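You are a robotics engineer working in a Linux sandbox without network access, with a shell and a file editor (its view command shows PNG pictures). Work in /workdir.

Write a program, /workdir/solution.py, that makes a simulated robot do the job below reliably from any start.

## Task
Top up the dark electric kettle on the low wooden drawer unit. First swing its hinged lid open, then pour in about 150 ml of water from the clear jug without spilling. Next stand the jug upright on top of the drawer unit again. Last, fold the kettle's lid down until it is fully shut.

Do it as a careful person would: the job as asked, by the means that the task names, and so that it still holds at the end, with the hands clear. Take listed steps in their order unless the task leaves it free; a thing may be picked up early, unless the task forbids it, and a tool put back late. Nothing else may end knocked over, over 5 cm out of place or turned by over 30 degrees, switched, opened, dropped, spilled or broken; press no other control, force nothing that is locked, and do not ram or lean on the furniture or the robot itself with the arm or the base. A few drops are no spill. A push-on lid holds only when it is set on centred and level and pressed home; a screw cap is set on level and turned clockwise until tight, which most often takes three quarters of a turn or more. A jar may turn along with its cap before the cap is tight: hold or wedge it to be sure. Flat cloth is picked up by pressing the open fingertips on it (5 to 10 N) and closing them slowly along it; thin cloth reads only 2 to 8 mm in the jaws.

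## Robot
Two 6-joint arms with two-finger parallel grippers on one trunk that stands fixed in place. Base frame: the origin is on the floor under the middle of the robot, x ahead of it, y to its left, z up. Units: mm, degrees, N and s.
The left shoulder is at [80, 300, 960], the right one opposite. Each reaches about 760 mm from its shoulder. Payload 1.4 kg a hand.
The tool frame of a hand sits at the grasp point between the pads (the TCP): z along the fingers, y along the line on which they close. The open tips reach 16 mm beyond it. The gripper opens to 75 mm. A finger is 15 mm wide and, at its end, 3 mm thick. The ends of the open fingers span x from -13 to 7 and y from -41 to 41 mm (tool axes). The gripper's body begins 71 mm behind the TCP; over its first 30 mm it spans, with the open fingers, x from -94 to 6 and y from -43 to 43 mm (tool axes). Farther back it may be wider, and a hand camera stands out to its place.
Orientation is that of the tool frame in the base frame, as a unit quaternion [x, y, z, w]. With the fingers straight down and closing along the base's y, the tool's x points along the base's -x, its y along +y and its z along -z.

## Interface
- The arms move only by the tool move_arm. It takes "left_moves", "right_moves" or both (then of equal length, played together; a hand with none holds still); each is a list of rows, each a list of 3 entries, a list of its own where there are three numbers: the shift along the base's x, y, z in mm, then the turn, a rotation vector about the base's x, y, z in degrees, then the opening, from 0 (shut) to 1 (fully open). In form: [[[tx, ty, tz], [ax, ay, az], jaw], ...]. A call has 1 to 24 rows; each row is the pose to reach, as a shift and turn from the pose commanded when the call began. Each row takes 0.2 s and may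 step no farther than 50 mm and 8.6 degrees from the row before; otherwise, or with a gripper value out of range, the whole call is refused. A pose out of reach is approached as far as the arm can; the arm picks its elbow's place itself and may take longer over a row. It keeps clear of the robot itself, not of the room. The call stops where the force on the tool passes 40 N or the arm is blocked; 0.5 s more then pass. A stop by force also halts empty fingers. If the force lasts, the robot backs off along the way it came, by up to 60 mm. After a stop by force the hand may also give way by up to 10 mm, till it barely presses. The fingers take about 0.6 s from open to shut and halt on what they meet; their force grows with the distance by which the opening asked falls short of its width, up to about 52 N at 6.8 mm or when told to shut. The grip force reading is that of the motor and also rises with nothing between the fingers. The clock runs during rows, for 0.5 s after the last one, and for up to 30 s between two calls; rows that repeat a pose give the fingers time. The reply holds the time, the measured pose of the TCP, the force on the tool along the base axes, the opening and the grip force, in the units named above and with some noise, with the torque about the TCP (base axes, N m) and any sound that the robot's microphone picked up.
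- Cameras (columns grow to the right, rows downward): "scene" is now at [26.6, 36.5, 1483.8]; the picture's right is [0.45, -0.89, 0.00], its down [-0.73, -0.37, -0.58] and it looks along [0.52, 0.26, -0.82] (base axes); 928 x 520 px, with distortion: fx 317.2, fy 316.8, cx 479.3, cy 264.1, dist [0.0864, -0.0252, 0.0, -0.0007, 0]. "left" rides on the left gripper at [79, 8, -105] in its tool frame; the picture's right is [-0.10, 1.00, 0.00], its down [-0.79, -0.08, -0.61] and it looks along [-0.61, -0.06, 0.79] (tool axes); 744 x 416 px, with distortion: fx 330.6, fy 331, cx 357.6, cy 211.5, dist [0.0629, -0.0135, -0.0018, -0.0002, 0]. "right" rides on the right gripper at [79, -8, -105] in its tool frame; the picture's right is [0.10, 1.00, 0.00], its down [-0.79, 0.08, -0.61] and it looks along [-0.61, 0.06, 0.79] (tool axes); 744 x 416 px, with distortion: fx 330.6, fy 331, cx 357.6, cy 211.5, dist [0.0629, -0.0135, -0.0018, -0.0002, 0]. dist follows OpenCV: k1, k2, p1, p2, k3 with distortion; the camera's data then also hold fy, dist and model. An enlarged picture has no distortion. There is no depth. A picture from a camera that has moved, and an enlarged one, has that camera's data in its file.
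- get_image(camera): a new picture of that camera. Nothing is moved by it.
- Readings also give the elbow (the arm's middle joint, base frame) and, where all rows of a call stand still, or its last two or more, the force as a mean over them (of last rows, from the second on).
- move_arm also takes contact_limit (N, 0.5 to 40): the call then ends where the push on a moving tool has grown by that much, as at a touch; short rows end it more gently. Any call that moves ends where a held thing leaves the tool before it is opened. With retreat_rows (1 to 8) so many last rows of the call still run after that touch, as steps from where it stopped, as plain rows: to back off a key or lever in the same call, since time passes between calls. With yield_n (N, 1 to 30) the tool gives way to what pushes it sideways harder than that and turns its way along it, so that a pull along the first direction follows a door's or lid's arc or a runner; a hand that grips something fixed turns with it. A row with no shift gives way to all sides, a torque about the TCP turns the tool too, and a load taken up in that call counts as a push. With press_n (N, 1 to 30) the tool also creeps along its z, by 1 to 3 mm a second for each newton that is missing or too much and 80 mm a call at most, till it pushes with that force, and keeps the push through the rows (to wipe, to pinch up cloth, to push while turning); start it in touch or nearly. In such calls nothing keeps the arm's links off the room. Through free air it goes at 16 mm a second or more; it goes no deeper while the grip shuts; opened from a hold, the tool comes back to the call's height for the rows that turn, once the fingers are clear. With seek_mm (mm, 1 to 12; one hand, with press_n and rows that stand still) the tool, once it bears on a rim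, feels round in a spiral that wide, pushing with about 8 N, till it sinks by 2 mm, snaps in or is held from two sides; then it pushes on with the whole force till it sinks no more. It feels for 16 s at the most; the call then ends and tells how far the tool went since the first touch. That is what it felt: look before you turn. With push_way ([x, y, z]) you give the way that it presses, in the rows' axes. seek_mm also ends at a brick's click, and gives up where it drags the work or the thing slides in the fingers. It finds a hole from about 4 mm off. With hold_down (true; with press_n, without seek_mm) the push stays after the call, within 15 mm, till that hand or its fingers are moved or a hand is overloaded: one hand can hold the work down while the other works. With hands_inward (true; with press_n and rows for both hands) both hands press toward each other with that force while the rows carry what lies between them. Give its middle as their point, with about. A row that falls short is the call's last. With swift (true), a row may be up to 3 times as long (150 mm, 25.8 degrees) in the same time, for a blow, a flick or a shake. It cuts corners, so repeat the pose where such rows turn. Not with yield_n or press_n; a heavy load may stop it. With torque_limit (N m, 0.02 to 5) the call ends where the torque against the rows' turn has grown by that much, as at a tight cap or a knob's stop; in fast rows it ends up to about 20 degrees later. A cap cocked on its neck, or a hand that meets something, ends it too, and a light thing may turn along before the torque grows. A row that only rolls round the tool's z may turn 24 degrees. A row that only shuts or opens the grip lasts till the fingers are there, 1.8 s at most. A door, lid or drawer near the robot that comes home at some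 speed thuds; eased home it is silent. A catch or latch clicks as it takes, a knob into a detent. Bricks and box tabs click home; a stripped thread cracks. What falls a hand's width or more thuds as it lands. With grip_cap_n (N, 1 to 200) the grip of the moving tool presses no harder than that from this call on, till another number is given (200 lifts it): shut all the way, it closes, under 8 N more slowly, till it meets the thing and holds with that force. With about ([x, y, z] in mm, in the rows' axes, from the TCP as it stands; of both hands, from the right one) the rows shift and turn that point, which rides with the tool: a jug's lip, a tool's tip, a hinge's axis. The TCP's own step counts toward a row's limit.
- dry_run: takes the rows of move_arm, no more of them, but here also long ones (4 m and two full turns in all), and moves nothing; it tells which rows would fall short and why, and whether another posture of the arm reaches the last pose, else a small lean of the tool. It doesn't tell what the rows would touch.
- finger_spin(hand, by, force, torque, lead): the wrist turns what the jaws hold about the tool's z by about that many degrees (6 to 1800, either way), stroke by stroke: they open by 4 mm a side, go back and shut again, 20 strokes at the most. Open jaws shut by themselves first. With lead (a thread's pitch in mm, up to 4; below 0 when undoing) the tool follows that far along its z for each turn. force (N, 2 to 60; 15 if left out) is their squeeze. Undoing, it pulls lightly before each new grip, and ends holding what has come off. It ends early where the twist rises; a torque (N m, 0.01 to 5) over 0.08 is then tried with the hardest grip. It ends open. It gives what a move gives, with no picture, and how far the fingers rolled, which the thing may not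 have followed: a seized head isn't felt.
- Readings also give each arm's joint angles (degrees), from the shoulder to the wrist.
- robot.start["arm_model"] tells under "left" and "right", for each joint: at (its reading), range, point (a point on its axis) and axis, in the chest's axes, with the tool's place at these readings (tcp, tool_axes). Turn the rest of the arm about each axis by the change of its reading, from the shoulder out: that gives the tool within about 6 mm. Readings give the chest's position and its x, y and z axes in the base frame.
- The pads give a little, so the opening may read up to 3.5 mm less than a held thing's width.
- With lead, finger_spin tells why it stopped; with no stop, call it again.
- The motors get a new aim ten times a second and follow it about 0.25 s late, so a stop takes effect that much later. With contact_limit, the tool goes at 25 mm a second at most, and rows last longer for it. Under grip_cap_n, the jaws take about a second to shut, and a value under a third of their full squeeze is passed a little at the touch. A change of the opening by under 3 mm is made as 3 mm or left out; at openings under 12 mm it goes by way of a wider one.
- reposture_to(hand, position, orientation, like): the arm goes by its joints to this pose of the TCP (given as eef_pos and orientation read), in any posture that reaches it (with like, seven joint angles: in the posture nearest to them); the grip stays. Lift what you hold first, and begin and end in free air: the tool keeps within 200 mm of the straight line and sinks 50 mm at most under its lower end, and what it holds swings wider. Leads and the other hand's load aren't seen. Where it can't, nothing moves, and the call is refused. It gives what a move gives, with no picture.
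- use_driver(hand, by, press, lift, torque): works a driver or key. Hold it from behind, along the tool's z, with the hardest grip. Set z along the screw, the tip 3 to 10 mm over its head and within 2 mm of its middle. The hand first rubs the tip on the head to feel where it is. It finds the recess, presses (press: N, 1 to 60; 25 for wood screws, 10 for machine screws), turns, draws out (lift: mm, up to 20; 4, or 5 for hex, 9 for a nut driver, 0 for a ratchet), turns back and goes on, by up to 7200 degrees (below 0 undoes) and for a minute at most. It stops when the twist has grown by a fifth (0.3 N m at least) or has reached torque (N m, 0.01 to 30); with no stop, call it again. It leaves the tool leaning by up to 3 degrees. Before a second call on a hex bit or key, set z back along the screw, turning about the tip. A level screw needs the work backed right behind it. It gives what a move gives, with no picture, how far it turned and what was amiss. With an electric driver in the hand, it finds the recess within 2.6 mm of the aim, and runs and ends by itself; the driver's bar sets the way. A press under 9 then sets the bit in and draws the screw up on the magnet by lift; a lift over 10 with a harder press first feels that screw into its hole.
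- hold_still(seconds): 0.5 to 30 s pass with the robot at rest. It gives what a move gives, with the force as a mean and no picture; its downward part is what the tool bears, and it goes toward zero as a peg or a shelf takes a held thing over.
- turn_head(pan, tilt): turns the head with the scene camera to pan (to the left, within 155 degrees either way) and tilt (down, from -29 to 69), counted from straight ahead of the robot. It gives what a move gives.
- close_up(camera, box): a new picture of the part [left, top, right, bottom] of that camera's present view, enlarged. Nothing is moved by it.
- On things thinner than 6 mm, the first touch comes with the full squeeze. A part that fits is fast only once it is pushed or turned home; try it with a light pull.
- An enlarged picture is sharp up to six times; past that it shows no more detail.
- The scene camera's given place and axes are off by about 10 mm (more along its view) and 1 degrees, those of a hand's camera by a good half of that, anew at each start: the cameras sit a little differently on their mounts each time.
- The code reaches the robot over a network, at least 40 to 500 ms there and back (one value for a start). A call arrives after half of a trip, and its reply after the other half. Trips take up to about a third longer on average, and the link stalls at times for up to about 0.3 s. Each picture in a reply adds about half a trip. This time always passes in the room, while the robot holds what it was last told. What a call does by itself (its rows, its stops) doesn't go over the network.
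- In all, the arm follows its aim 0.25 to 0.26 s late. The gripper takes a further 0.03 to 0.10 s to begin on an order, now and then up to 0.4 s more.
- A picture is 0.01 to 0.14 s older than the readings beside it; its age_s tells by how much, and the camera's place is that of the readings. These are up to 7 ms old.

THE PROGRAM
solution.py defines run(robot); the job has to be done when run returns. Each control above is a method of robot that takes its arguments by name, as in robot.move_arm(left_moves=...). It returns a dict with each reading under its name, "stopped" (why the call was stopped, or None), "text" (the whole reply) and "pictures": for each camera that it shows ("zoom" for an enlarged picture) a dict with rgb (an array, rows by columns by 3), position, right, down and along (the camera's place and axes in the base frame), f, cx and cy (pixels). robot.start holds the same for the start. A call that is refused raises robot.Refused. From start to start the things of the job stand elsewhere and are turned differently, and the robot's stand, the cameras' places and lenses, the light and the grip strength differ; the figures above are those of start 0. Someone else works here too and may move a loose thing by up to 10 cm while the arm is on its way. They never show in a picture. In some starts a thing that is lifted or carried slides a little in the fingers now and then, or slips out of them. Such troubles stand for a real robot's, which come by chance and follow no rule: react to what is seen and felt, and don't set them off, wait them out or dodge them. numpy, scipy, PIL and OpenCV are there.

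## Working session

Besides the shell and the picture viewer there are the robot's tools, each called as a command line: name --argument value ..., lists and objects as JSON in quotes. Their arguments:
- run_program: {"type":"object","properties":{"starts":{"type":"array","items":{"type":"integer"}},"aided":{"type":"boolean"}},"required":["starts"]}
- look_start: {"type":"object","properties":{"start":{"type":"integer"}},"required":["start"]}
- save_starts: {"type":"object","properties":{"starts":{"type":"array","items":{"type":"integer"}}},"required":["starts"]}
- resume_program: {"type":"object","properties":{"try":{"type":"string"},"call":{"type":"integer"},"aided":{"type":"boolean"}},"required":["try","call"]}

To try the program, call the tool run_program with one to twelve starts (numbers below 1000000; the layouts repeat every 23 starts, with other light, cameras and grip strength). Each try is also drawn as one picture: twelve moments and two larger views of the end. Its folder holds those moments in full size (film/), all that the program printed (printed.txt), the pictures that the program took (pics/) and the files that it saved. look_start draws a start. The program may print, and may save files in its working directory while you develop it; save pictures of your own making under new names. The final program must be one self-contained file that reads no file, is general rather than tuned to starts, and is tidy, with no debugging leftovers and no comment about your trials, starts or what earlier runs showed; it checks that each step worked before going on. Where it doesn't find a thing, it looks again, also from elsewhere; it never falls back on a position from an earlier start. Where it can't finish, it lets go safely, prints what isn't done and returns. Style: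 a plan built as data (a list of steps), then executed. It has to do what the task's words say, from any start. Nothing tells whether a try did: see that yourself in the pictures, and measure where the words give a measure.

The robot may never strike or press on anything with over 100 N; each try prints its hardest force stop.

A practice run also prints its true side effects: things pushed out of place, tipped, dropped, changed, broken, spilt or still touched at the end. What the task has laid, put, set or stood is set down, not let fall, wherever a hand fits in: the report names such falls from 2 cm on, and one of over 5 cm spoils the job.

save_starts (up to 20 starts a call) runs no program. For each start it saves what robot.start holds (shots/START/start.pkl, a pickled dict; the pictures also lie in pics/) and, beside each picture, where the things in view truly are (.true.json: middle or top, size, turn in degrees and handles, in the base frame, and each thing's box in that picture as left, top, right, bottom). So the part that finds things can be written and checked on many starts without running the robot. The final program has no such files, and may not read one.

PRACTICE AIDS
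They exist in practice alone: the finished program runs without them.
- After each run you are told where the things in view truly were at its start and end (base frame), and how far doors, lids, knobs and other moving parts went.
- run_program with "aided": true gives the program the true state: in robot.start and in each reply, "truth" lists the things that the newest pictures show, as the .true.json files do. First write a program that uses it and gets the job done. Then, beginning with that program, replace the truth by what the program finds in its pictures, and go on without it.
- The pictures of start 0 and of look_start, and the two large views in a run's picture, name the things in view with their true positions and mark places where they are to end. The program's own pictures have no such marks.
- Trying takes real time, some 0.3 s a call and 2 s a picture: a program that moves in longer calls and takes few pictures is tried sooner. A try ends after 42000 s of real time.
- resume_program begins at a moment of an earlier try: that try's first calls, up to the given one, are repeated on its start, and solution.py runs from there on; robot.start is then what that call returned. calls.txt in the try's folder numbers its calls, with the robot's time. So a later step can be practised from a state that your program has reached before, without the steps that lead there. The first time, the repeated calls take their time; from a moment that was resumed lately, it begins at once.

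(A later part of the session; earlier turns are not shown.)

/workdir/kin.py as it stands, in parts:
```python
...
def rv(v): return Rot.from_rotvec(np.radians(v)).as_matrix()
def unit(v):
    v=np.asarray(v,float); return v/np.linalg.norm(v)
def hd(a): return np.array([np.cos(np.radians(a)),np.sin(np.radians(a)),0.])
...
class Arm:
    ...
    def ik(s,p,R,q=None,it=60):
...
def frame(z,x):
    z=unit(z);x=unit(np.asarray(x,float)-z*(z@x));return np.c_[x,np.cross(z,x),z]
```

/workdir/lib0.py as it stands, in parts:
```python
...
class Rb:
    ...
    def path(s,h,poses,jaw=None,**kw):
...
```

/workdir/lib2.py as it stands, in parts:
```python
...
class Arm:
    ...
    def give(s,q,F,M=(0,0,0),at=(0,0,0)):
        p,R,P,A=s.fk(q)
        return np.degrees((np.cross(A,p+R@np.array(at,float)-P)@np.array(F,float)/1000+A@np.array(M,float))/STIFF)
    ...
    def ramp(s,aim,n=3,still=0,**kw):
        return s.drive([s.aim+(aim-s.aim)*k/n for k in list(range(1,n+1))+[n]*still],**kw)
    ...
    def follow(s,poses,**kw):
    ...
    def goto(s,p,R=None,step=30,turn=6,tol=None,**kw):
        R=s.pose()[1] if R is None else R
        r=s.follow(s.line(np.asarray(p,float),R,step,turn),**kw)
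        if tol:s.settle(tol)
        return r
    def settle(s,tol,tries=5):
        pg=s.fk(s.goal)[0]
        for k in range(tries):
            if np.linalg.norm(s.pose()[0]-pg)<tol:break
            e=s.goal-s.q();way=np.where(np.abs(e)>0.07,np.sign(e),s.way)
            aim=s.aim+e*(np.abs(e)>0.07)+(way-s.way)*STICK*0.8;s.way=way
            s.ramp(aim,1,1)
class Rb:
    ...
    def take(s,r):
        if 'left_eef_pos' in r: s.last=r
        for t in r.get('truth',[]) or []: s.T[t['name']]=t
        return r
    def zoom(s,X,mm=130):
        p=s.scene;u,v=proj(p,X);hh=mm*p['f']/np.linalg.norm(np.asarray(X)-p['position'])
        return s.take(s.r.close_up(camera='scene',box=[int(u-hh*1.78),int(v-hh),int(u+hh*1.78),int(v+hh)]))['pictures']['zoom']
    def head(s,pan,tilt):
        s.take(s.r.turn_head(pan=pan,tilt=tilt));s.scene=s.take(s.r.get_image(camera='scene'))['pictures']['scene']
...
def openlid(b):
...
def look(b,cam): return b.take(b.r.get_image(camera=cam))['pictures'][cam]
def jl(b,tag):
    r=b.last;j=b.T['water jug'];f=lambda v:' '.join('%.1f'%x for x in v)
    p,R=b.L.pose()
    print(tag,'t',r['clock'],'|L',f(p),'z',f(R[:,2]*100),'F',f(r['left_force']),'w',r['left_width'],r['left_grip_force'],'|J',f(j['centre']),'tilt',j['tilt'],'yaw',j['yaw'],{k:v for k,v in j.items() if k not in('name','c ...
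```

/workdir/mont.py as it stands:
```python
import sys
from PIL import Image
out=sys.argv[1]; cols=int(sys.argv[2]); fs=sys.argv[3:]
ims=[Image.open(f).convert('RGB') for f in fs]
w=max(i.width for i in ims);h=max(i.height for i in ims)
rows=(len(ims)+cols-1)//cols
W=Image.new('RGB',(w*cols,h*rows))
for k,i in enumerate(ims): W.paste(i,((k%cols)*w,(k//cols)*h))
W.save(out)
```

```bash
cd /workdir && cat > /tmp/t1.py <<'EOF'
import sys;sys.path.insert(0,'/workdir')
from kin import *
import json
np.set_printoptions(precision=0,suppress=True,linewidth=200)
st=pickle.load(open('shots/0/start.pkl','rb'));A=Arm(st,'left')
def grip(ch,lean):
    pr=np.array([1,0,0.]);t=np.array([0,ch,0.]);w=unit([np.sin(np.radians(5)),0,1])
    l=np.radians(lean);Rt=frame(-(w*np.cos(l)+t*np.sin(l)),t)
    return pr*48-18*w+3*t,Rt
for lean,pp in ((30,50),(30,62),(38,50),(38,62)):
  print('lean',lean,pp)
  for s in (1,12,16,20,7):
    T={t['name']:t for c in('scene','left','right') for t in json.load(open(f'shots/{s}/pics/000_{c}.true.json'))['things']}
    J=T['water jug'];h=J['yaw'];c=np.array(J['centre'])-22*hd(h);c[2]=720;K=np.array(T['kettle lid']['centre'])
    ch=1
    gp,gR=grip(ch,lean);pa=h+38 if h>0 else h-110
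    Rj=rv([0,0,pa]);q,e=A.ik(c+Rj@gp,Rj@gR);out=[q,round(e)]
    q,e=A.ik(c+Rj@gp+Z*200,Rj@gR,q);out+=[q,round(e)]
    for th in (45,60,80):
        R0=rv([0,0,pp]);u=-R0[:,0];Rj=rv(np.cross(Z,u)*th)@R0
        L=K-u*25-hd(-40)*12;L[2]=840+45*np.tan(np.radians(85-th));cc=L+48*Rj[:,0]
        q,e=A.ik(cc+Rj@gp,Rj@gR,q);out+=[q,round(e)]
    print(s,*out)
EOF
python3 /tmp/t1.py
```

```text
lean 30 50
1 [ 26.  47. 112.  -3. 108.  44.] 0 [ 26.  21.  99.  35. 108.  44.] 0 [ 29.  67.  25.  45. 117. -33.] 6 [ 34.  63.  42.  27. 131. -41.] 0 [ 39.  62.  60.  -8. 146. -62.] 0
12 [ 24.  41. 128. -19.  95.  19.] 0 [ 24.   9. 115.  26.  95.  19.] 0 [ 33.  46.  64.  30. 120. -29.] 0 [ 39.  46.  73.  15. 134. -37.] 0 [ 45.  49.  83. -15. 151. -58.] 0
16 [ 41.  39. 130.  -6. 115.  64.] 0 [ 41.   8. 115.  40. 115.  64.] 0 [ 33.  46.  64.  30. 120. -29.] 0 [ 39.  46.  73.  15. 134. -37.] 0 [ 45.  49.  83. -15. 151. -58.] 0
20 [ 22.  48. 108.   1. 111.  50.] 0 [ 22.  24.  94.  39. 111.  50.] 0 [ 29.  71.  17.  50. 117. -32.] 8 [ 34.  63.  42.  27. 131. -41.] 0 [ 39.  62.  60.  -8. 146. -62.] 0
7 [ 22.  42. 126. -18.  91.  11.] 0 [ 22.  11. 113.  26.  91.  11.] 0 [ 28.  49.  59.  30. 116. -34.] 0 [ 33.  47.  71.  12. 130. -42.] 0 [ 39.  50.  83. -20. 146. -63.] 0
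lean 30 62
1 [ 26.  47. 112.  -3. 108.  44.] 0 [ 26.  21.  99.  35. 108.  44.] 0 [ 30.  75.   9.  60. 125. -21.] 13 [ 35.  78.  10.  52. 140. -28.] 6 [ 40. 118.   2.  88. 158. -46.] 410
12 [ 24.  41. 128. -19.  95.  19.] 0 [ 24.   9. 115.  26.  95.  19.] 0 [ 34.  48.  59.  40. 128. -16.] 0 [ 40.  51.  61.  33. 143. -22.] 0 [ 45.  56.  67.  12. 161. -40.] 0
16 [ 41.  39. 130.  -6. 115.  64.] 0 [ 41.   8. 115.  40. 115.  64.] 0 [ 34.  48.  58.  40. 128. -16.] 0 [ 40.  51.  61.  33. 143. -22.] 0 [ 45.  56.  67.  12. 161. -40.] 0
20 [ 22.  48. 108.   1. 111.  50.] 0 [ 22.  24.  94.  39. 111.  50.] 0 [ 30.  77.   4.  62. 125. -21.] 13 [ 35.  81.   4.  55. 140. -28.] 5 [ 40. 118.   2.  88. 158. -46.] 410
7 [ 22.  42. 126. -18.  91.  11.] 0 [ 22.  11. 113.  26.  91.  11.] 0 [ 29.  51.  55.  38. 124. -22.] 0 [ 34.  51.  61.  27. 139. -29.] 0 [ 40.  55.  70.  -0. 157. -50.] 0
lean 38 50
1 [ 28.  46. 118. -14. 115.  44.] 0 [ 28.  18. 107.  26. 115.  44.] 0 [ 29.  56.  49.  26. 112. -36.] 0 [ 33.  53.  62.   8. 125. -46.] 0 [ 39.  56.  73. -22. 138. -67.] 0
12 [ 26.  41. 135. -34.  99.  20.] 0 [ 26.   4. 124.  14.  99.  20.] 0 [ 32.  39.  78.  14. 115. -33.] 0 [ 38.  40.  86.  -1. 128. -43.] 0 [ 44.  46.  93. -29. 143. -65.] 0
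16 [ 45.  40. 132. -10. 124.  66.] 0 [ 45.   6. 119.  36. 124.  66.] 0 [ 32.  39.  78.  14. 115. -33.] 0 [ 38.  40.  86.  -1. 128. -43.] 0 [ 44.  46.  93. -29. 143. -65.] 0
20 [ 25.  48. 113.  -8. 118.  51.] 0 [ 25.  21. 101.  30. 118.  51.] 0 [ 29.  56.  49.  26. 112. -36.] 0 [ 33.  53.  62.   8. 125. -46.] 0 [ 39.  56.  73. -22. 138. -67.] 0
7 [ 23.  42. 133. -33.  93.  11.] 0 [ 23.   6. 122.  13.  93.  11.] 0 [ 27.  42.  74.  14. 111. -37.] 0 [ 32.  42.  84.  -3. 124. -47.] 0 [ 38.  46.  93. -31. 138. -67.] 0
lean 38 62
1 [ 28.  46. 118. -14. 115.  44.] 0 [ 28.  18. 107.  26. 115.  44.] 0 [ 30.  57.  46.  32. 122. -26.] 0 [ 35.  57.  53.  20. 135. -36.] 0 [ 40.  61.  61.  -8. 151. -59.] 0
12 [ 26.  41. 135. -34.  99.  20.] 0 [ 26.   4. 124.  14.  99.  20.] 0 [ 34.  40.  76.  21. 125. -22.] 0 [ 39.  43.  79.  12. 139. -31.] 0 [ 45.  49.  83. -13. 155. -54.] 0
16 [ 45.  40. 132. -10. 124.  66.] 0 [ 45.   6. 119.  36. 124.  66.] 0 [ 34.  40.  76.  21. 125. -22.] 0 [ 39.  43.  79.  12. 139. -31.] 0 [ 45.  49.  83. -13. 155. -54.] 0
20 [ 25.  48. 113.  -8. 118.  51.] 0 [ 25.  21. 101.  30. 118.  51.] 0 [ 30.  57.  46.  32. 122. -26.] 0 [ 35.  57.  53.  20. 135. -36.] 0 [ 40.  61.  61.  -8. 151. -59.] 0
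7 [ 23.  42. 133. -33.  93.  11.] 0 [ 23.   6. 122.  13.  93.  11.] 0 [ 28.  42.  73.  19. 121. -27.] 0 [ 34.  44.  78.   8. 135. -37.] 0 [ 39.  50.  84. -19. 150. -59.] 0
```

```bash
cd /workdir && cat >> lib2.py <<'EOF'
def grip(lean,depth=18):
    t=np.array([0,1,0.]);w=unit([np.sin(np.radians(5)),0,1]);l=np.radians(lean)
    return np.array([48,0,0.])-depth*w+0*t,frame(-(w*np.cos(l)+t*np.sin(l)),t)
EOF
cat > e9.py <<'EOF'
def run(robot):
    b=Rb(robot);b.head(0,55);l=b.L
    J=b.T['water jug'];h=J['yaw'];c=np.array(J['centre'])-22*hd(h);c[2]=720
    gp,gR=grip(35);pa=h+42 if h>0 else h-110
    Rj=rv([0,0,pa]);p=c+Rj@gp;R=Rj@gR
    l.goto(p+Z*90-R[:,2]*40,R,jaw=0.5,tol=2);look(b,'left')
    l.goto(p+Z*50,R,tol=1);look(b,'left')
    l.goto(p,R,step=8,tol=1);look(b,'left');jl(b,'at')
    l.ramp(l.aim,1,4,jaw=0);jl(b,'grip');look(b,'left');b.zoom(c-Z*30,130)
    l.goto(p+Z*60,R,step=6);jl(b,'lift');print(l.goal-l.q(),l.give(l.q(),Z,at=gR.T@(np.array([0,0,-85])-gp))*10)
    l.settle(1);jl(b,'settled');print(l.aim-l.q());look(b,'left');b.zoom(c+Z*30,130)
    b.take(robot.hold_still(seconds=10));jl(b,'10s')
    l.load=4;l.com=gR.T@(np.array([0,0,-85])-gp)
    for t in (20,40,0):
        l.goto(p+Z*120,rv(np.cross(Z,-Rj[:,0])*t)@R,step=10,turn=3,tol=1);jl(b,'tilt %d'%t);look(b,'left')
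    l.goto(p+Z*10,R,step=10,tol=1);jl(b,'low')
    l.load=0
    l.goto(p,R,step=2);jl(b,'down')
    l.ramp(l.aim,1,4,jaw=0.5);l.goto(p+Z*150,R);jl(b,'end')
EOF
cat lib2.py e9.py > solution.py
```

```text
(no output)
```

run_program --starts '[0]' --aided true

```text
start 0: the program ran to its end; ended at 59 s after 45 calls; force stops 0; side effects: none; picture: runs/015_start0/film.png
truly, at the start (base frame, mm): kettle lid middle [533.0, -17.0, 830.0], turned to -0.0 degrees (shut 0.0, open 85.0); water jug middle [382.0, 80.0, 660.0], turned 54.0 degrees; electric kettle middle [551.0, -32.0, 719.0], turned -40.0 degrees; pedestal top top [607.0, 49.0, 600.0], turned -45.0 degrees; tissue pack middle [590.0, 187.0, 761.0], turned -137.0 degrees; tissue pack middle [590.0, 187.0, 726.0], turned -133.0 degrees; tissue pack middle [590.0, 187.0, 691.0], turned -137.0 degrees; tissue pack middle [590.0, 187.0, 656.0], turned -133.0 degrees; cup lid middle [700.0, -403.0, 894.0], turned -135.0 degrees; clear tub middle [598.0, 202.0, 670.0], turned -135.0 degrees; takeaway cup middle [700.0, -403.0, 805.0], turned -135.0 degrees; tissue pack middle [590.0, 187.0, 621.0], turned -137.0 degrees; small card box middle [757.0, -304.0, 767.0], turned -105.0 degrees; pedestal key middle [550.0, -234.0, 538.0], turned -135.0 degrees; pedestal lock middle [565.0, -222.0, 538.0], turned to 90.0 degrees (shut 0.0, open 90.0); kettle switch middle [617.0, -88.0, 639.0], turned to 0.0 degrees (shut 0.0, open 14.0)
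truly, at the end (base frame, mm): kettle lid middle [533.0, -17.0, 830.0], turned to -0.0 degrees (shut 0.0, open 85.0); water jug middle [381.0, 91.0, 660.0], turned 56.0 degrees; electric kettle middle [551.0, -32.0, 719.0], turned -40.0 degrees; tissue pack middle [590.0, 187.0, 761.0], turned -137.0 degrees; tissue pack middle [590.0, 187.0, 726.0], turned -133.0 degrees; tissue pack middle [590.0, 187.0, 691.0], turned -137.0 degrees; tissue pack middle [590.0, 187.0, 656.0], turned -133.0 degrees; clear tub middle [598.0, 202.0, 670.0], turned -135.0 degrees; cup lid middle [700.0, -403.0, 894.0], turned -135.0 degrees; kettle base middle [534.0, -18.0, 611.0], turned -40.0 degrees; takeaway cup middle [700.0, -403.0, 805.0], turned -135.0 degrees; tissue pack middle [590.0, 187.0, 621.0], turned -137.0 degrees; small card box middle [757.0, -304.0, 767.0], turned -105.0 degrees; pedestal key middle [550.0, -234.0, 538.0], turned -135.0 degrees; kettle switch middle [617.0, -88.0, 639.0], turned to 0.0 degrees (shut 0.0, open 14.0); pedestal lock middle [565.0, -222.0, 538.0], turned to 90.0 degrees (shut 0.0, open 90.0)
truly, parts that move: kettle lid turns from 0 (shut) to 85 (open) degrees: -0 at the start, -0 to -0 on the way, -0 at the end; pedestal lock turns from 0 (shut) to 90 (open) degrees: 90 at the start, 90 to 90 on the way, 90 at the end; kettle switch turns from 0 (shut) to 14 (open) degrees: 0 at the start, 0 to 0 on the way, 0 at the end; pedestal top drawer slides from 0 (shut) to 330 (open) mm: 0 at the start, 0 to 0 on the way, 0 at the end
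at t 13.1 |L 363.6 108.2 701.8 z 57.7 -0.9 -81.6 F -0.3 0.3 -2.3 w 38.0 0.1 |J 382.0 80.0 660.0 tilt 0 yaw 54.0 {}
grip t 15.0 |L 365.0 107.3 702.1 z 58.1 -1.3 -81.4 F -0.3 -0.6 0.8 w 4.9 51.8 |J 383.0 85.0 661.0 tilt 1 yaw 55.0 {}
lift t 17.9 |L 353.5 115.9 753.2 z 54.6 1.4 -83.7 F 0.1 1.2 -3.8 w 4.9 51.7 |J 369.0 95.0 710.0 tilt 3 yaw 55.0 {}
[-0.1 -0.8 -0.6 -1.4 -0.1  0. ] [ 0.  -2.5 -1.7 -6.1 -0.2  1.5]
settled t 20.9 |L 363.6 109.0 761.9 z 57.2 -1.1 -82.0 F 2.4 -1.4 -5.0 w 4.9 51.8 |J 379.0 86.0 719.0 tilt 1 yaw 55.0 {}
[ 0.  -1.5 -0.2 -1.8 -0.1  0.5]
10s t 32.0 |L 363.6 109.0 761.9 z 57.2 -1.1 -82.0 F 1.4 -1.5 -4.9 w 4.9 51.5 |J 379.0 86.0 719.0 tilt 1 yaw 55.0 {}
tilt 20 t 35.1 |L 363.6 108.6 822.5 z 54.8 27.5 -79.0 F 0.8 0.3 -5.5 w 4.9 52.4 |J 379.0 102.0 773.0 tilt 19 yaw 54.0 {}
tilt 40 t 39.2 |L 364.6 108.6 821.2 z 52.4 52.9 -66.7 F 2.4 -3.5 -3.8 w 4.9 51.3 |J 381.0 117.0 771.0 tilt 39 yaw 48.0 {}
tilt 0 t 45.8 |L 364.9 108.4 821.5 z 57.8 -1.6 -81.6 F -4.1 2.1 -2.3 w 4.9 51.9 |J 380.0 84.0 779.0 tilt 1 yaw 55.0 {}
low t 53.7 |L 363.8 110.1 711.6 z 57.2 -0.3 -82.0 F 0.9 -0.5 -5.1 w 4.3 52.3 |J 385.0 87.0 669.0 tilt 4 yaw 56.0 {}
down t 55.3 |L 358.1 113.2 704.1 z 55.6 0.9 -83.1 F -4.4 2.9 9.3 w 4.3 51.7 |J 379.0 91.0 662.0 tilt 3 yaw 56.0 {}
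end t 59.0 |L 362.8 109.6 852.6 z 57.7 -0.9 -81.6 F -0.3 2.7 -4.0 w 37.4 0.1 |J 381.0 91.0 660.0 tilt 0 yaw 56.0 {}
```

```bash
cd /workdir && ls runs/015_start0/pics | grep png | tr '\n' ' '; python3 mont.py /tmp/m.png 2 $(ls runs/015_start0/pics/*.png | sed -n '5p;6p;8,10p;13p')
```

```text
000_left.png 000_right.png 000_scene.png 002_scene.png 005_left.png 010_left.png 016_left.png 018_left.png 019_zoom.png 025_left.png 026_zoom.png 031_left.png 036_left.png 042_left.png 
```

View /tmp/m.png

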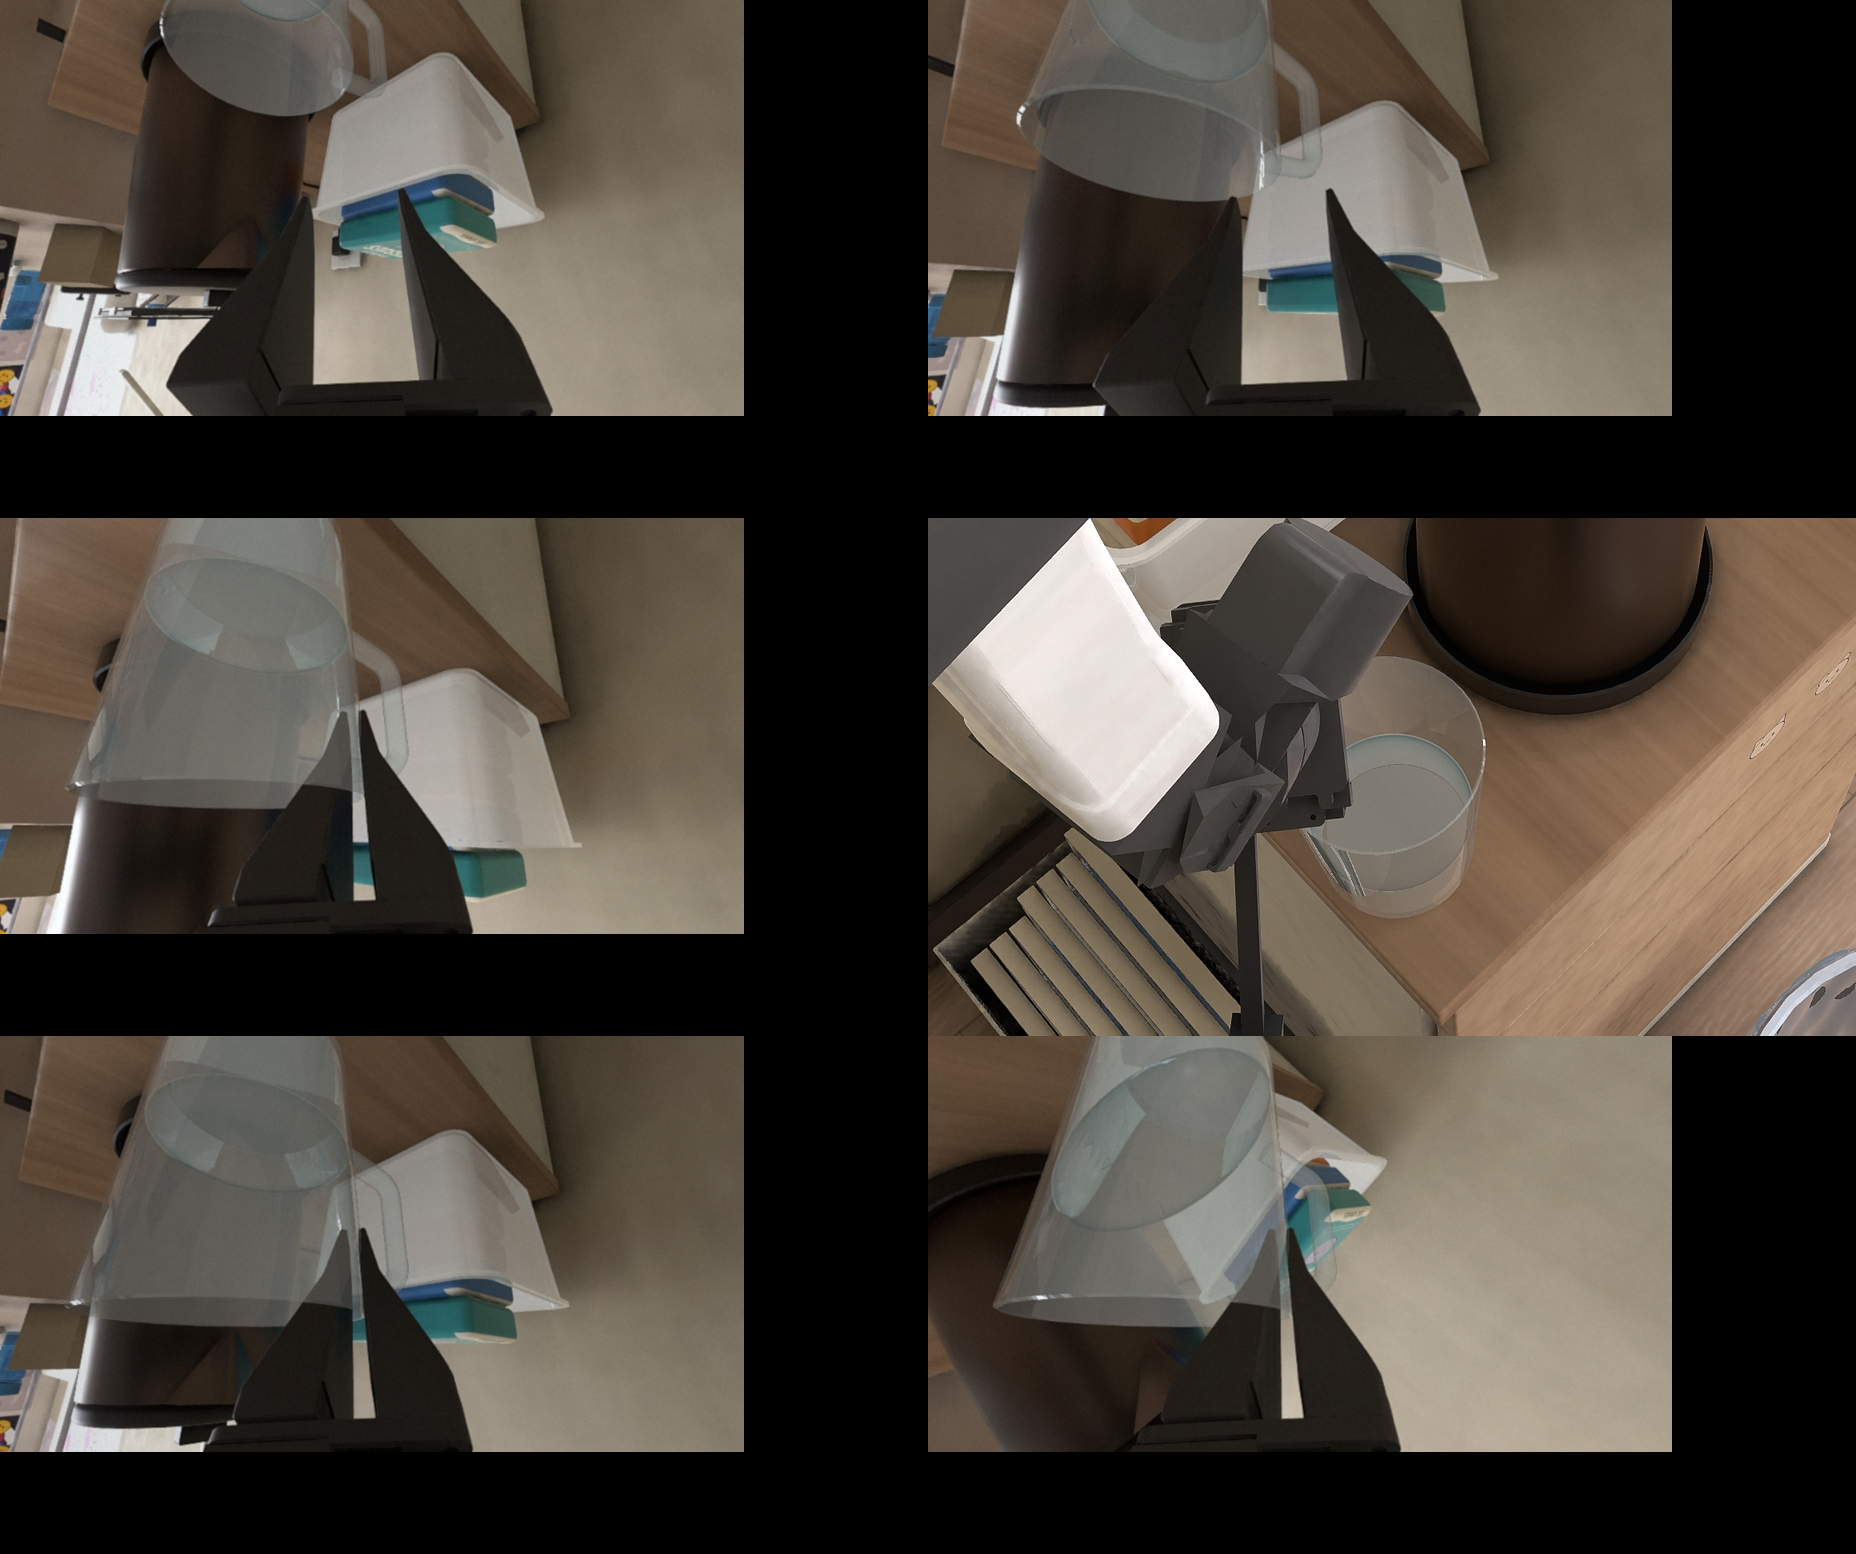

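```bash
cd /workdir && cat > e10.py <<'EOF'
def run(robot):
    b=Rb(robot);b.head(0,55);l=b.L
    K=np.array(b.T['kettle lid']['centre'])
    J=b.T['water jug'];h=J['yaw'];c=np.array(J['centre'])-22*hd(h);c[2]=720
    b.zoom(c-Z*50,80)
    openlid(b);b.zoom(K+Z*30,130)
    gp,gR=grip(35,14);pa=h+42 if h>0 else h-110
    Rj=rv([0,0,pa]);p=c+Rj@gp;R=Rj@gR
    l.goto(p+Z*70,R,jaw=0.5,tol=2)
    l.goto(p,R,step=8,tol=1);jl(b,'at')
    l.ramp(l.aim,1,4,jaw=0);jl(b,'grip');look(b,'left')
    l.load=4;l.com=gR.T@(np.array([0,0,-85])-gp)
    l.goto(p+Z*210,R,step=12,tol=2);jl(b,'lift');look(b,'left')
    def pose(th):
        R0=rv([0,0,48]);u=-R0[:,0];Rj=rv(np.cross(Z,u)*th)@R0
        L=K-u*25-hd(-40)*12;L[2]=842+45*np.tan(np.radians(85-th));cc=L+48*Rj[:,0]
        return cc+Rj@gp,Rj@gR
    pp,RR=pose(35);l.goto(pp+Z*15,RR,step=12,turn=3,tol=2);jl(b,'over');look(b,'left');b.zoom(K+Z*30,130)
    last=35
    for th in (45,50,54,58,62,66,70,74):
        l.follow([pose(x) for x in np.arange(last+1,th+.1,1)]);last=th
        jl(b,'th %d'%th);look(b,'left');b.zoom(K+Z*30,130)
        b.take(robot.hold_still(seconds=2));jl(b,'   ');look(b,'left')
    l.follow([pose(x) for x in np.arange(last-3,34,-3)])
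    l.goto(p+Z*210,R,step=12,turn=3);look(b,'left')
    l.load=2.5
    l.goto(p+Z*15,R,step=12,tol=2);jl(b,'low')
    l.load=0
    l.goto(p,R,step=2);jl(b,'down')
    l.ramp(l.aim,1,4,jaw=0.5);l.goto(p+Z*150,R);l.goto(p+Z*150+[0,200,0],R);jl(b,'end');b.zoom(c-Z*50,80);b.zoom(K+Z*30,130)
EOF
cat lib2.py e10.py > solution.py
```

```text
(no output)
```

run_program --starts '[0]' --aided true

```text
start 0: the program ran to its end; ended at 130 s after 99 calls; force stops 0; side effects: none; picture: runs/016_start0/film.png
truly, at the start (base frame, mm): kettle lid middle [533.0, -17.0, 830.0], turned to -0.0 degrees (shut 0.0, open 85.0); water jug middle [382.0, 80.0, 660.0], turned 54.0 degrees; electric kettle middle [551.0, -32.0, 719.0], turned -40.0 degrees; pedestal top top [607.0, 49.0, 600.0], turned -45.0 degrees; tissue pack middle [590.0, 187.0, 761.0], turned -137.0 degrees; tissue pack middle [590.0, 187.0, 726.0], turned -133.0 degrees; tissue pack middle [590.0, 187.0, 691.0], turned -137.0 degrees; tissue pack middle [590.0, 187.0, 656.0], turned -133.0 degrees; cup lid middle [700.0, -403.0, 894.0], turned -135.0 degrees; clear tub middle [598.0, 202.0, 670.0], turned -135.0 degrees; takeaway cup middle [700.0, -403.0, 805.0], turned -135.0 degrees; tissue pack middle [590.0, 187.0, 621.0], turned -137.0 degrees; small card box middle [757.0, -304.0, 767.0], turned -105.0 degrees; pedestal key middle [550.0, -234.0, 538.0], turned -135.0 degrees; pedestal lock middle [565.0, -222.0, 538.0], turned to 90.0 degrees (shut 0.0, open 90.0); kettle switch middle [617.0, -88.0, 639.0], turned to 0.0 degrees (shut 0.0, open 14.0)
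truly, at the end (base frame, mm): kettle lid middle [582.0, -57.0, 896.0], turned to 84.7 degrees (shut 0.0, open 85.0); water jug middle [385.0, 90.0, 660.0], turned 56.0 degrees; electric kettle middle [550.0, -32.0, 719.0], turned -41.0 degrees; tissue pack middle [590.0, 187.0, 761.0], turned -137.0 degrees; tissue pack middle [590.0, 187.0, 726.0], turned -133.0 degrees; tissue pack middle [590.0, 187.0, 691.0], turned -137.0 degrees; cup lid middle [700.0, -403.0, 894.0], turned -135.0 degrees; tissue pack middle [590.0, 187.0, 656.0], turned -133.0 degrees; clear tub middle [598.0, 202.0, 670.0], turned -135.0 degrees; takeaway cup middle [700.0, -403.0, 805.0], turned -135.0 degrees; tissue pack middle [590.0, 187.0, 621.0], turned -137.0 degrees; small card box middle [757.0, -304.0, 767.0], turned -105.0 degrees; pedestal key middle [550.0, -234.0, 538.0], turned -135.0 degrees; kettle switch middle [615.0, -89.0, 638.0], turned to 0.0 degrees (shut 0.0, open 14.0); pedestal lock middle [565.0, -222.0, 538.0], turned to 90.0 degrees (shut 0.0, open 90.0); kettle base middle [534.0, -18.0, 611.0], turned -40.0 degrees
truly, parts that move: kettle lid turns from 0 (shut) to 85 (open) degrees: -0 at the start, -0 to 85 on the way, 84.7 at the end; pedestal lock turns from 0 (shut) to 90 (open) degrees: 90 at the start, 90 to 90 on the way, 90 at the end; kettle switch turns from 0 (shut) to 14 (open) degrees: 0 at the start, 0 to 0 on the way, 0 at the end; pedestal top drawer slides from 0 (shut) to 330 (open) mm: 0 at the start, 0 to 0 on the way, 0 at the end; desk lamp head turns from 0 (shut) to 60 (open) degrees: 48 at the start, 48 to 48 on the way, 48 at the end; desk lamp power button slides from 0 (shut) to 2 (open) mm: -0 at the start, -0 to -0 on the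 way, -0 at the end; pedestal middle drawer slides from 0 (shut) to 330 (open) mm: 0 at the start, 0 to 0 on the way, 0 at the end
3 |J 382.0 84.0 661.0 tilt 2 yaw 55.0 {}
lift t 64.5 |L 364.4 108.2 916.9 z 58.1 -0.3 -81.4 F -0.2 0.9 -1.9 w 4.6 51.9 |J 382.0 84.0 871.0 tilt 2 yaw 56.0 {}
over t 70.2 |L 598.8 72.6 954.5 z 70.5 -7.8 -70.5 F -6.5 3.0 -3.8 w 4.6 52.2 |J 607.0 63.0 897.0 tilt 32 yaw 2.0 {}
th 45 t 73.1 |L 596.1 66.2 942.7 z 79.0 0.5 -61.3 F 9.5 -6.1 -1.8 w 4.6 51.2 |J 612.0 66.0 884.0 tilt 43 yaw -2.0 {}
    t 76.0 |L 596.1 66.2 942.4 z 79.0 0.5 -61.3 F 6.9 -4.4 -3.5 w 4.6 52.1 |J 612.0 66.0 884.0 tilt 43 yaw -2.0 {}
th 50 t 77.8 |L 591.3 62.6 943.6 z 82.1 5.1 -56.9 F 3.4 -2.3 -2.9 w 4.6 51.8 |J 611.0 66.0 886.0 tilt 48 yaw -4.0 {}
    t 80.7 |L 591.3 62.6 943.7 z 82.1 5.1 -56.9 F 4.2 -1.8 -2.6 w 4.6 52.0 |J 611.0 66.0 886.0 tilt 48 yaw -4.0 {}
th 54 t 82.3 |L 588.4 59.2 943.9 z 85.1 7.5 -52.0 F 8.9 -7.5 -3.2 w 4.6 51.8 |J 611.0 65.0 887.0 tilt 52 yaw -7.0 {}
    t 85.2 |L 588.3 59.2 943.4 z 85.1 7.5 -52.0 F 4.5 -3.5 -2.4 w 4.6 51.8 |J 611.0 65.0 887.0 tilt 52 yaw -7.0 {}
th 58 t 86.7 |L 584.9 55.2 946.7 z 87.2 10.7 -47.7 F -0.1 -1.0 -1.2 w 4.6 52.0 |J 610.0 63.0 893.0 tilt 56 yaw -9.0 {}
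    t 89.6 |L 584.9 55.2 946.7 z 87.2 10.7 -47.7 F 1.1 -0.8 -0.9 w 4.6 52.4 |J 610.0 63.0 893.0 tilt 56 yaw -9.0 {}
th 62 t 91.1 |L 581.2 51.3 947.7 z 89.5 13.1 -42.7 F 1.9 -0.7 -0.3 w 4.6 52.1 |J 609.0 62.0 895.0 tilt 60 yaw -12.0 {}
    t 94.0 |L 581.3 51.3 947.6 z 89.5 13.1 -42.7 F 0.1 0.4 0.0 w 4.6 52.3 |J 609.0 62.0 895.0 tilt 60 yaw -12.0 {}
th 66 t 95.6 |L 576.2 49.0 947.0 z 91.1 16.0 -37.9 F -2.1 2.2 -0.4 w 4.6 51.8 |J 607.0 63.0 897.0 tilt 64 yaw -15.0 {}
    t 98.5 |L 576.2 49.0 947.1 z 91.1 16.0 -37.9 F -1.3 1.8 -0.5 w 4.6 52.3 |J 607.0 62.0 897.0 tilt 64 yaw -15.0 {}
th 70 t 100.0 |L 573.5 43.8 950.8 z 93.0 17.7 -32.2 F 0.2 0.5 -0.2 w 4.6 52.0 |J 607.0 59.0 903.0 tilt 68 yaw -18.0 {}
    t 102.9 |L 573.5 43.8 950.9 z 93.0 17.7 -32.2 F 0.6 -0.8 -1.0 w 4.6 51.4 |J 607.0 59.0 903.0 tilt 68 yaw -18.0 {}
th 74 t 104.4 |L 569.7 40.0 953.5 z 94.4 19.9 -26.2 F -0.6 2.0 -0.1 w 4.3 51.9 |J 606.0 58.0 908.0 tilt 73 yaw -22.0 {}
    t 107.3 |L 569.7 40.0 953.6 z 94.4 19.9 -26.2 F 0.2 0.5 -0.1 w 4.3 52.0 |J 606.0 58.0 908.0 tilt 73 yaw -22.0 {}
low t 121.8 |L 363.7 109.6 720.4 z 57.4 -0.8 -81.9 F -1.7 1.1 0.6 w 3.8 51.5 |J 388.0 85.0 675.0 tilt 6 yaw 56.0 {}
down t 124.0 |L 358.5 113.2 708.9 z 55.6 0.2 -83.1 F -5.0 3.1 13.1 w 3.8 51.6 |J 381.0 89.0 664.0 tilt 4 yaw 55.0 {}
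end t 129.6 |L 360.9 307.0 855.4 z 57.1 -0.9 -82.1 F -0.2 -1.7 -0.2 w 37.7 0.0 |J 385.0 90.0 660.0 tilt 0 yaw 56.0 {}
```

```bash
cd /workdir && ls runs/016_start0/pics | grep png | tr '\n' ' '; cat > sm.py <<'EOF'
import sys
from PIL import Image
out=sys.argv[1]; cols=int(sys.argv[2]); W=int(sys.argv[3]); fs=sys.argv[4:]
ims=[Image.open(f).convert('RGB') for f in fs]
ims=[i.resize((W,round(i.height*W/i.width)),Image.LANCZOS) for i in ims]
h=max(i.height for i in ims);rows=(len(ims)+cols-1)//cols
M=Image.new('RGB',(W*cols,h*rows))
for k,i in enumerate(ims): M.paste(i,((k%cols)*W,(k//cols)*h))
M.save(out)
EOF
python3 sm.py /tmp/m.png 3 600 $(ls runs/016_start0/pics/*.png | sed -n '17,28p')
```

```text
000_left.png 000_right.png 000_scene.png 002_scene.png 003_zoom.png 041_zoom.png 049_left.png 053_left.png 057_left.png 058_zoom.png 060_left.png 061_zoom.png 064_left.png 066_left.png 067_zoom.png 069_left.png 072_left.png 073_zoom.png 075_left.png 077_left.png 078_zoom.png 081_left.png 083_left.png 084_zoom.png 086_left.png 089_left.png 090_zoom.png 092_left.png 094_left.png 095_zoom.png 098_left.png 100_left.png 101_zoom.png 103_left.png 107_left.png 117_zoom.png 118_zoom.png 
```

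View /tmp/m.png

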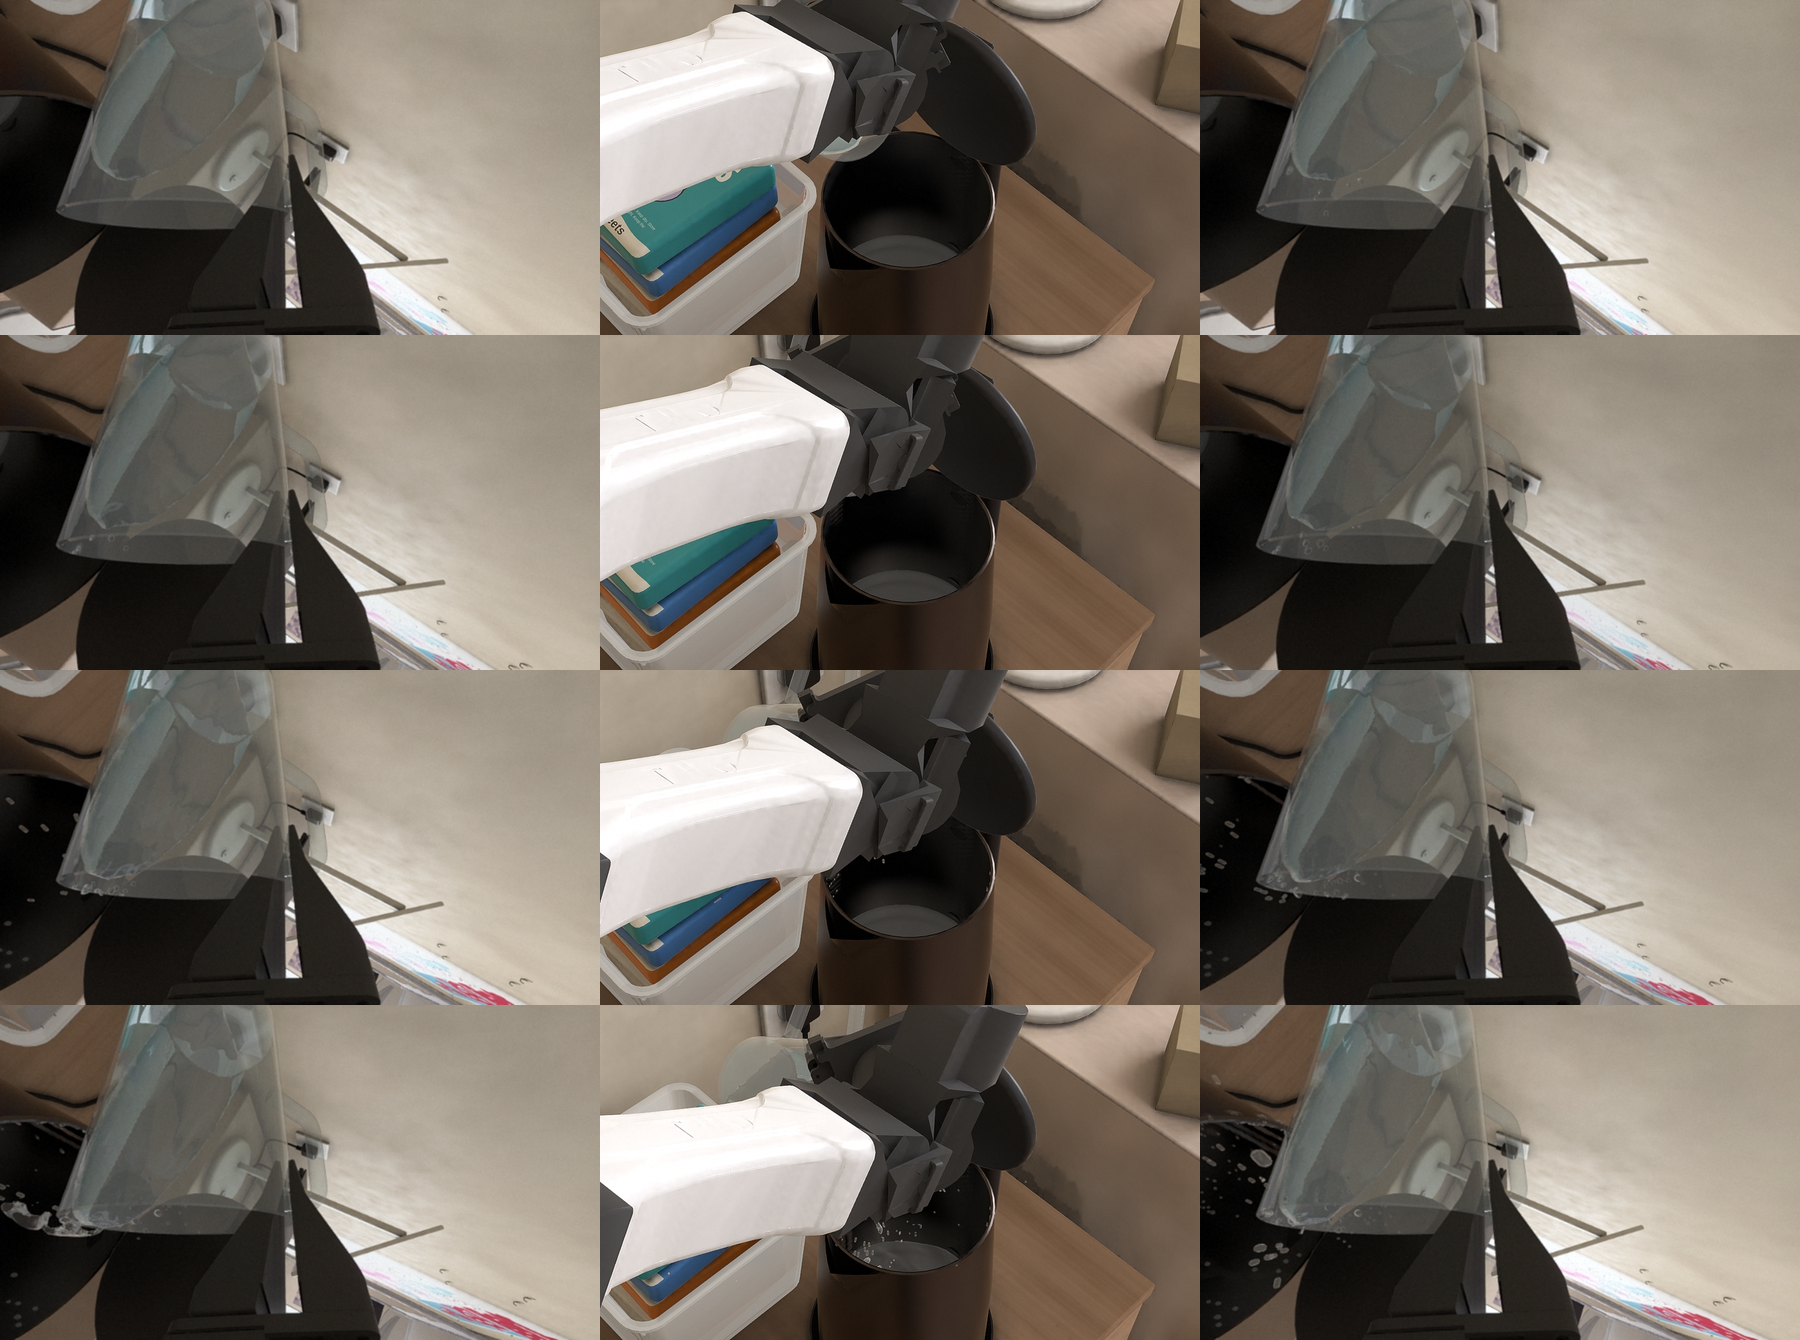

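```bash
cd /workdir && P=runs/016_start0/pics; python3 sm.py /tmp/m.png 2 800 $P/094_left.png $P/100_left.png $P/103_left.png $P/107_left.png $P/003_zoom.png $P/117_zoom.png $P/118_zoom.png $P/053_left.png; head -12 runs/016_start0/printed.txt | cut -c1-200
```

```text
pop 10 t 31.5 |L 454.8 39.4 824.4 : -0.2 1.4 17.4 |R 503.6 13.2 858.9 : -1.5 -3.2 -5.7 : -0.4 0.5 0.2 w 14.5 |lid 5.6 K 549.0 -32.0 720.0 1
open 88.4 t 40.3 |L 421.5 71.1 845.6 : 2.3 -1.4 -2.2 |R 595.0 -67.7 935.2 : -9.7 -1.5 1.8 : -0.3 -0.1 -0.2 w 14.8 |lid 85.0 K 550.0 -32.0 719.0 1
clear t 47.0 |L 421.5 71.2 845.6 : 2.7 -3.0 -3.4 |R 399.4 -304.3 924.1 : 5.1 -1.6 0.0 : 0.1 0.0 0.1 w 37.7 |lid 84.8 K 550.0 -32.0 719.0 1
at t 56.9 |L 364.1 109.3 705.9 z 57.4 -1.1 -81.9 F 1.8 -2.0 -2.5 w 38.0 0.0 |J 382.0 80.0 660.0 tilt 0 yaw 54.0 {}
grip t 59.1 |L 364.1 108.3 705.9 z 57.9 -1.6 -81.5 F 1.1 -1.4 -1.0 w 4.6 52.3 |J 382.0 84.0 661.0 tilt 2 yaw 55.0 {}
lift t 64.5 |L 364.4 108.2 916.9 z 58.1 -0.3 -81.4 F -0.2 0.9 -1.9 w 4.6 51.9 |J 382.0 84.0 871.0 tilt 2 yaw 56.0 {}
over t 70.2 |L 598.8 72.6 954.5 z 70.5 -7.8 -70.5 F -6.5 3.0 -3.8 w 4.6 52.2 |J 607.0 63.0 897.0 tilt 32 yaw 2.0 {}
th 45 t 73.1 |L 596.1 66.2 942.7 z 79.0 0.5 -61.3 F 9.5 -6.1 -1.8 w 4.6 51.2 |J 612.0 66.0 884.0 tilt 43 yaw -2.0 {}
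    t 76.0 |L 596.1 66.2 942.4 z 79.0 0.5 -61.3 F 6.9 -4.4 -3.5 w 4.6 52.1 |J 612.0 66.0 884.0 tilt 43 yaw -2.0 {}
th 50 t 77.8 |L 591.3 62.6 943.6 z 82.1 5.1 -56.9 F 3.4 -2.3 -2.9 w 4.6 51.8 |J 611.0 66.0 886.0 tilt 48 yaw -4.0 {}
    t 80.7 |L 591.3 62.6 943.7 z 82.1 5.1 -56.9 F 4.2 -1.8 -2.6 w 4.6 52.0 |J 611.0 66.0 886.0 tilt 48 yaw -4.0 {}
th 54 t 82.3 |L 588.4 59.2 943.9 z 85.1 7.5 -52.0 F 8.9 -7.5 -3.2 w 4.6 51.8 |J 611.0 65.0 887.0 tilt 52 yaw -7.0 {}
```

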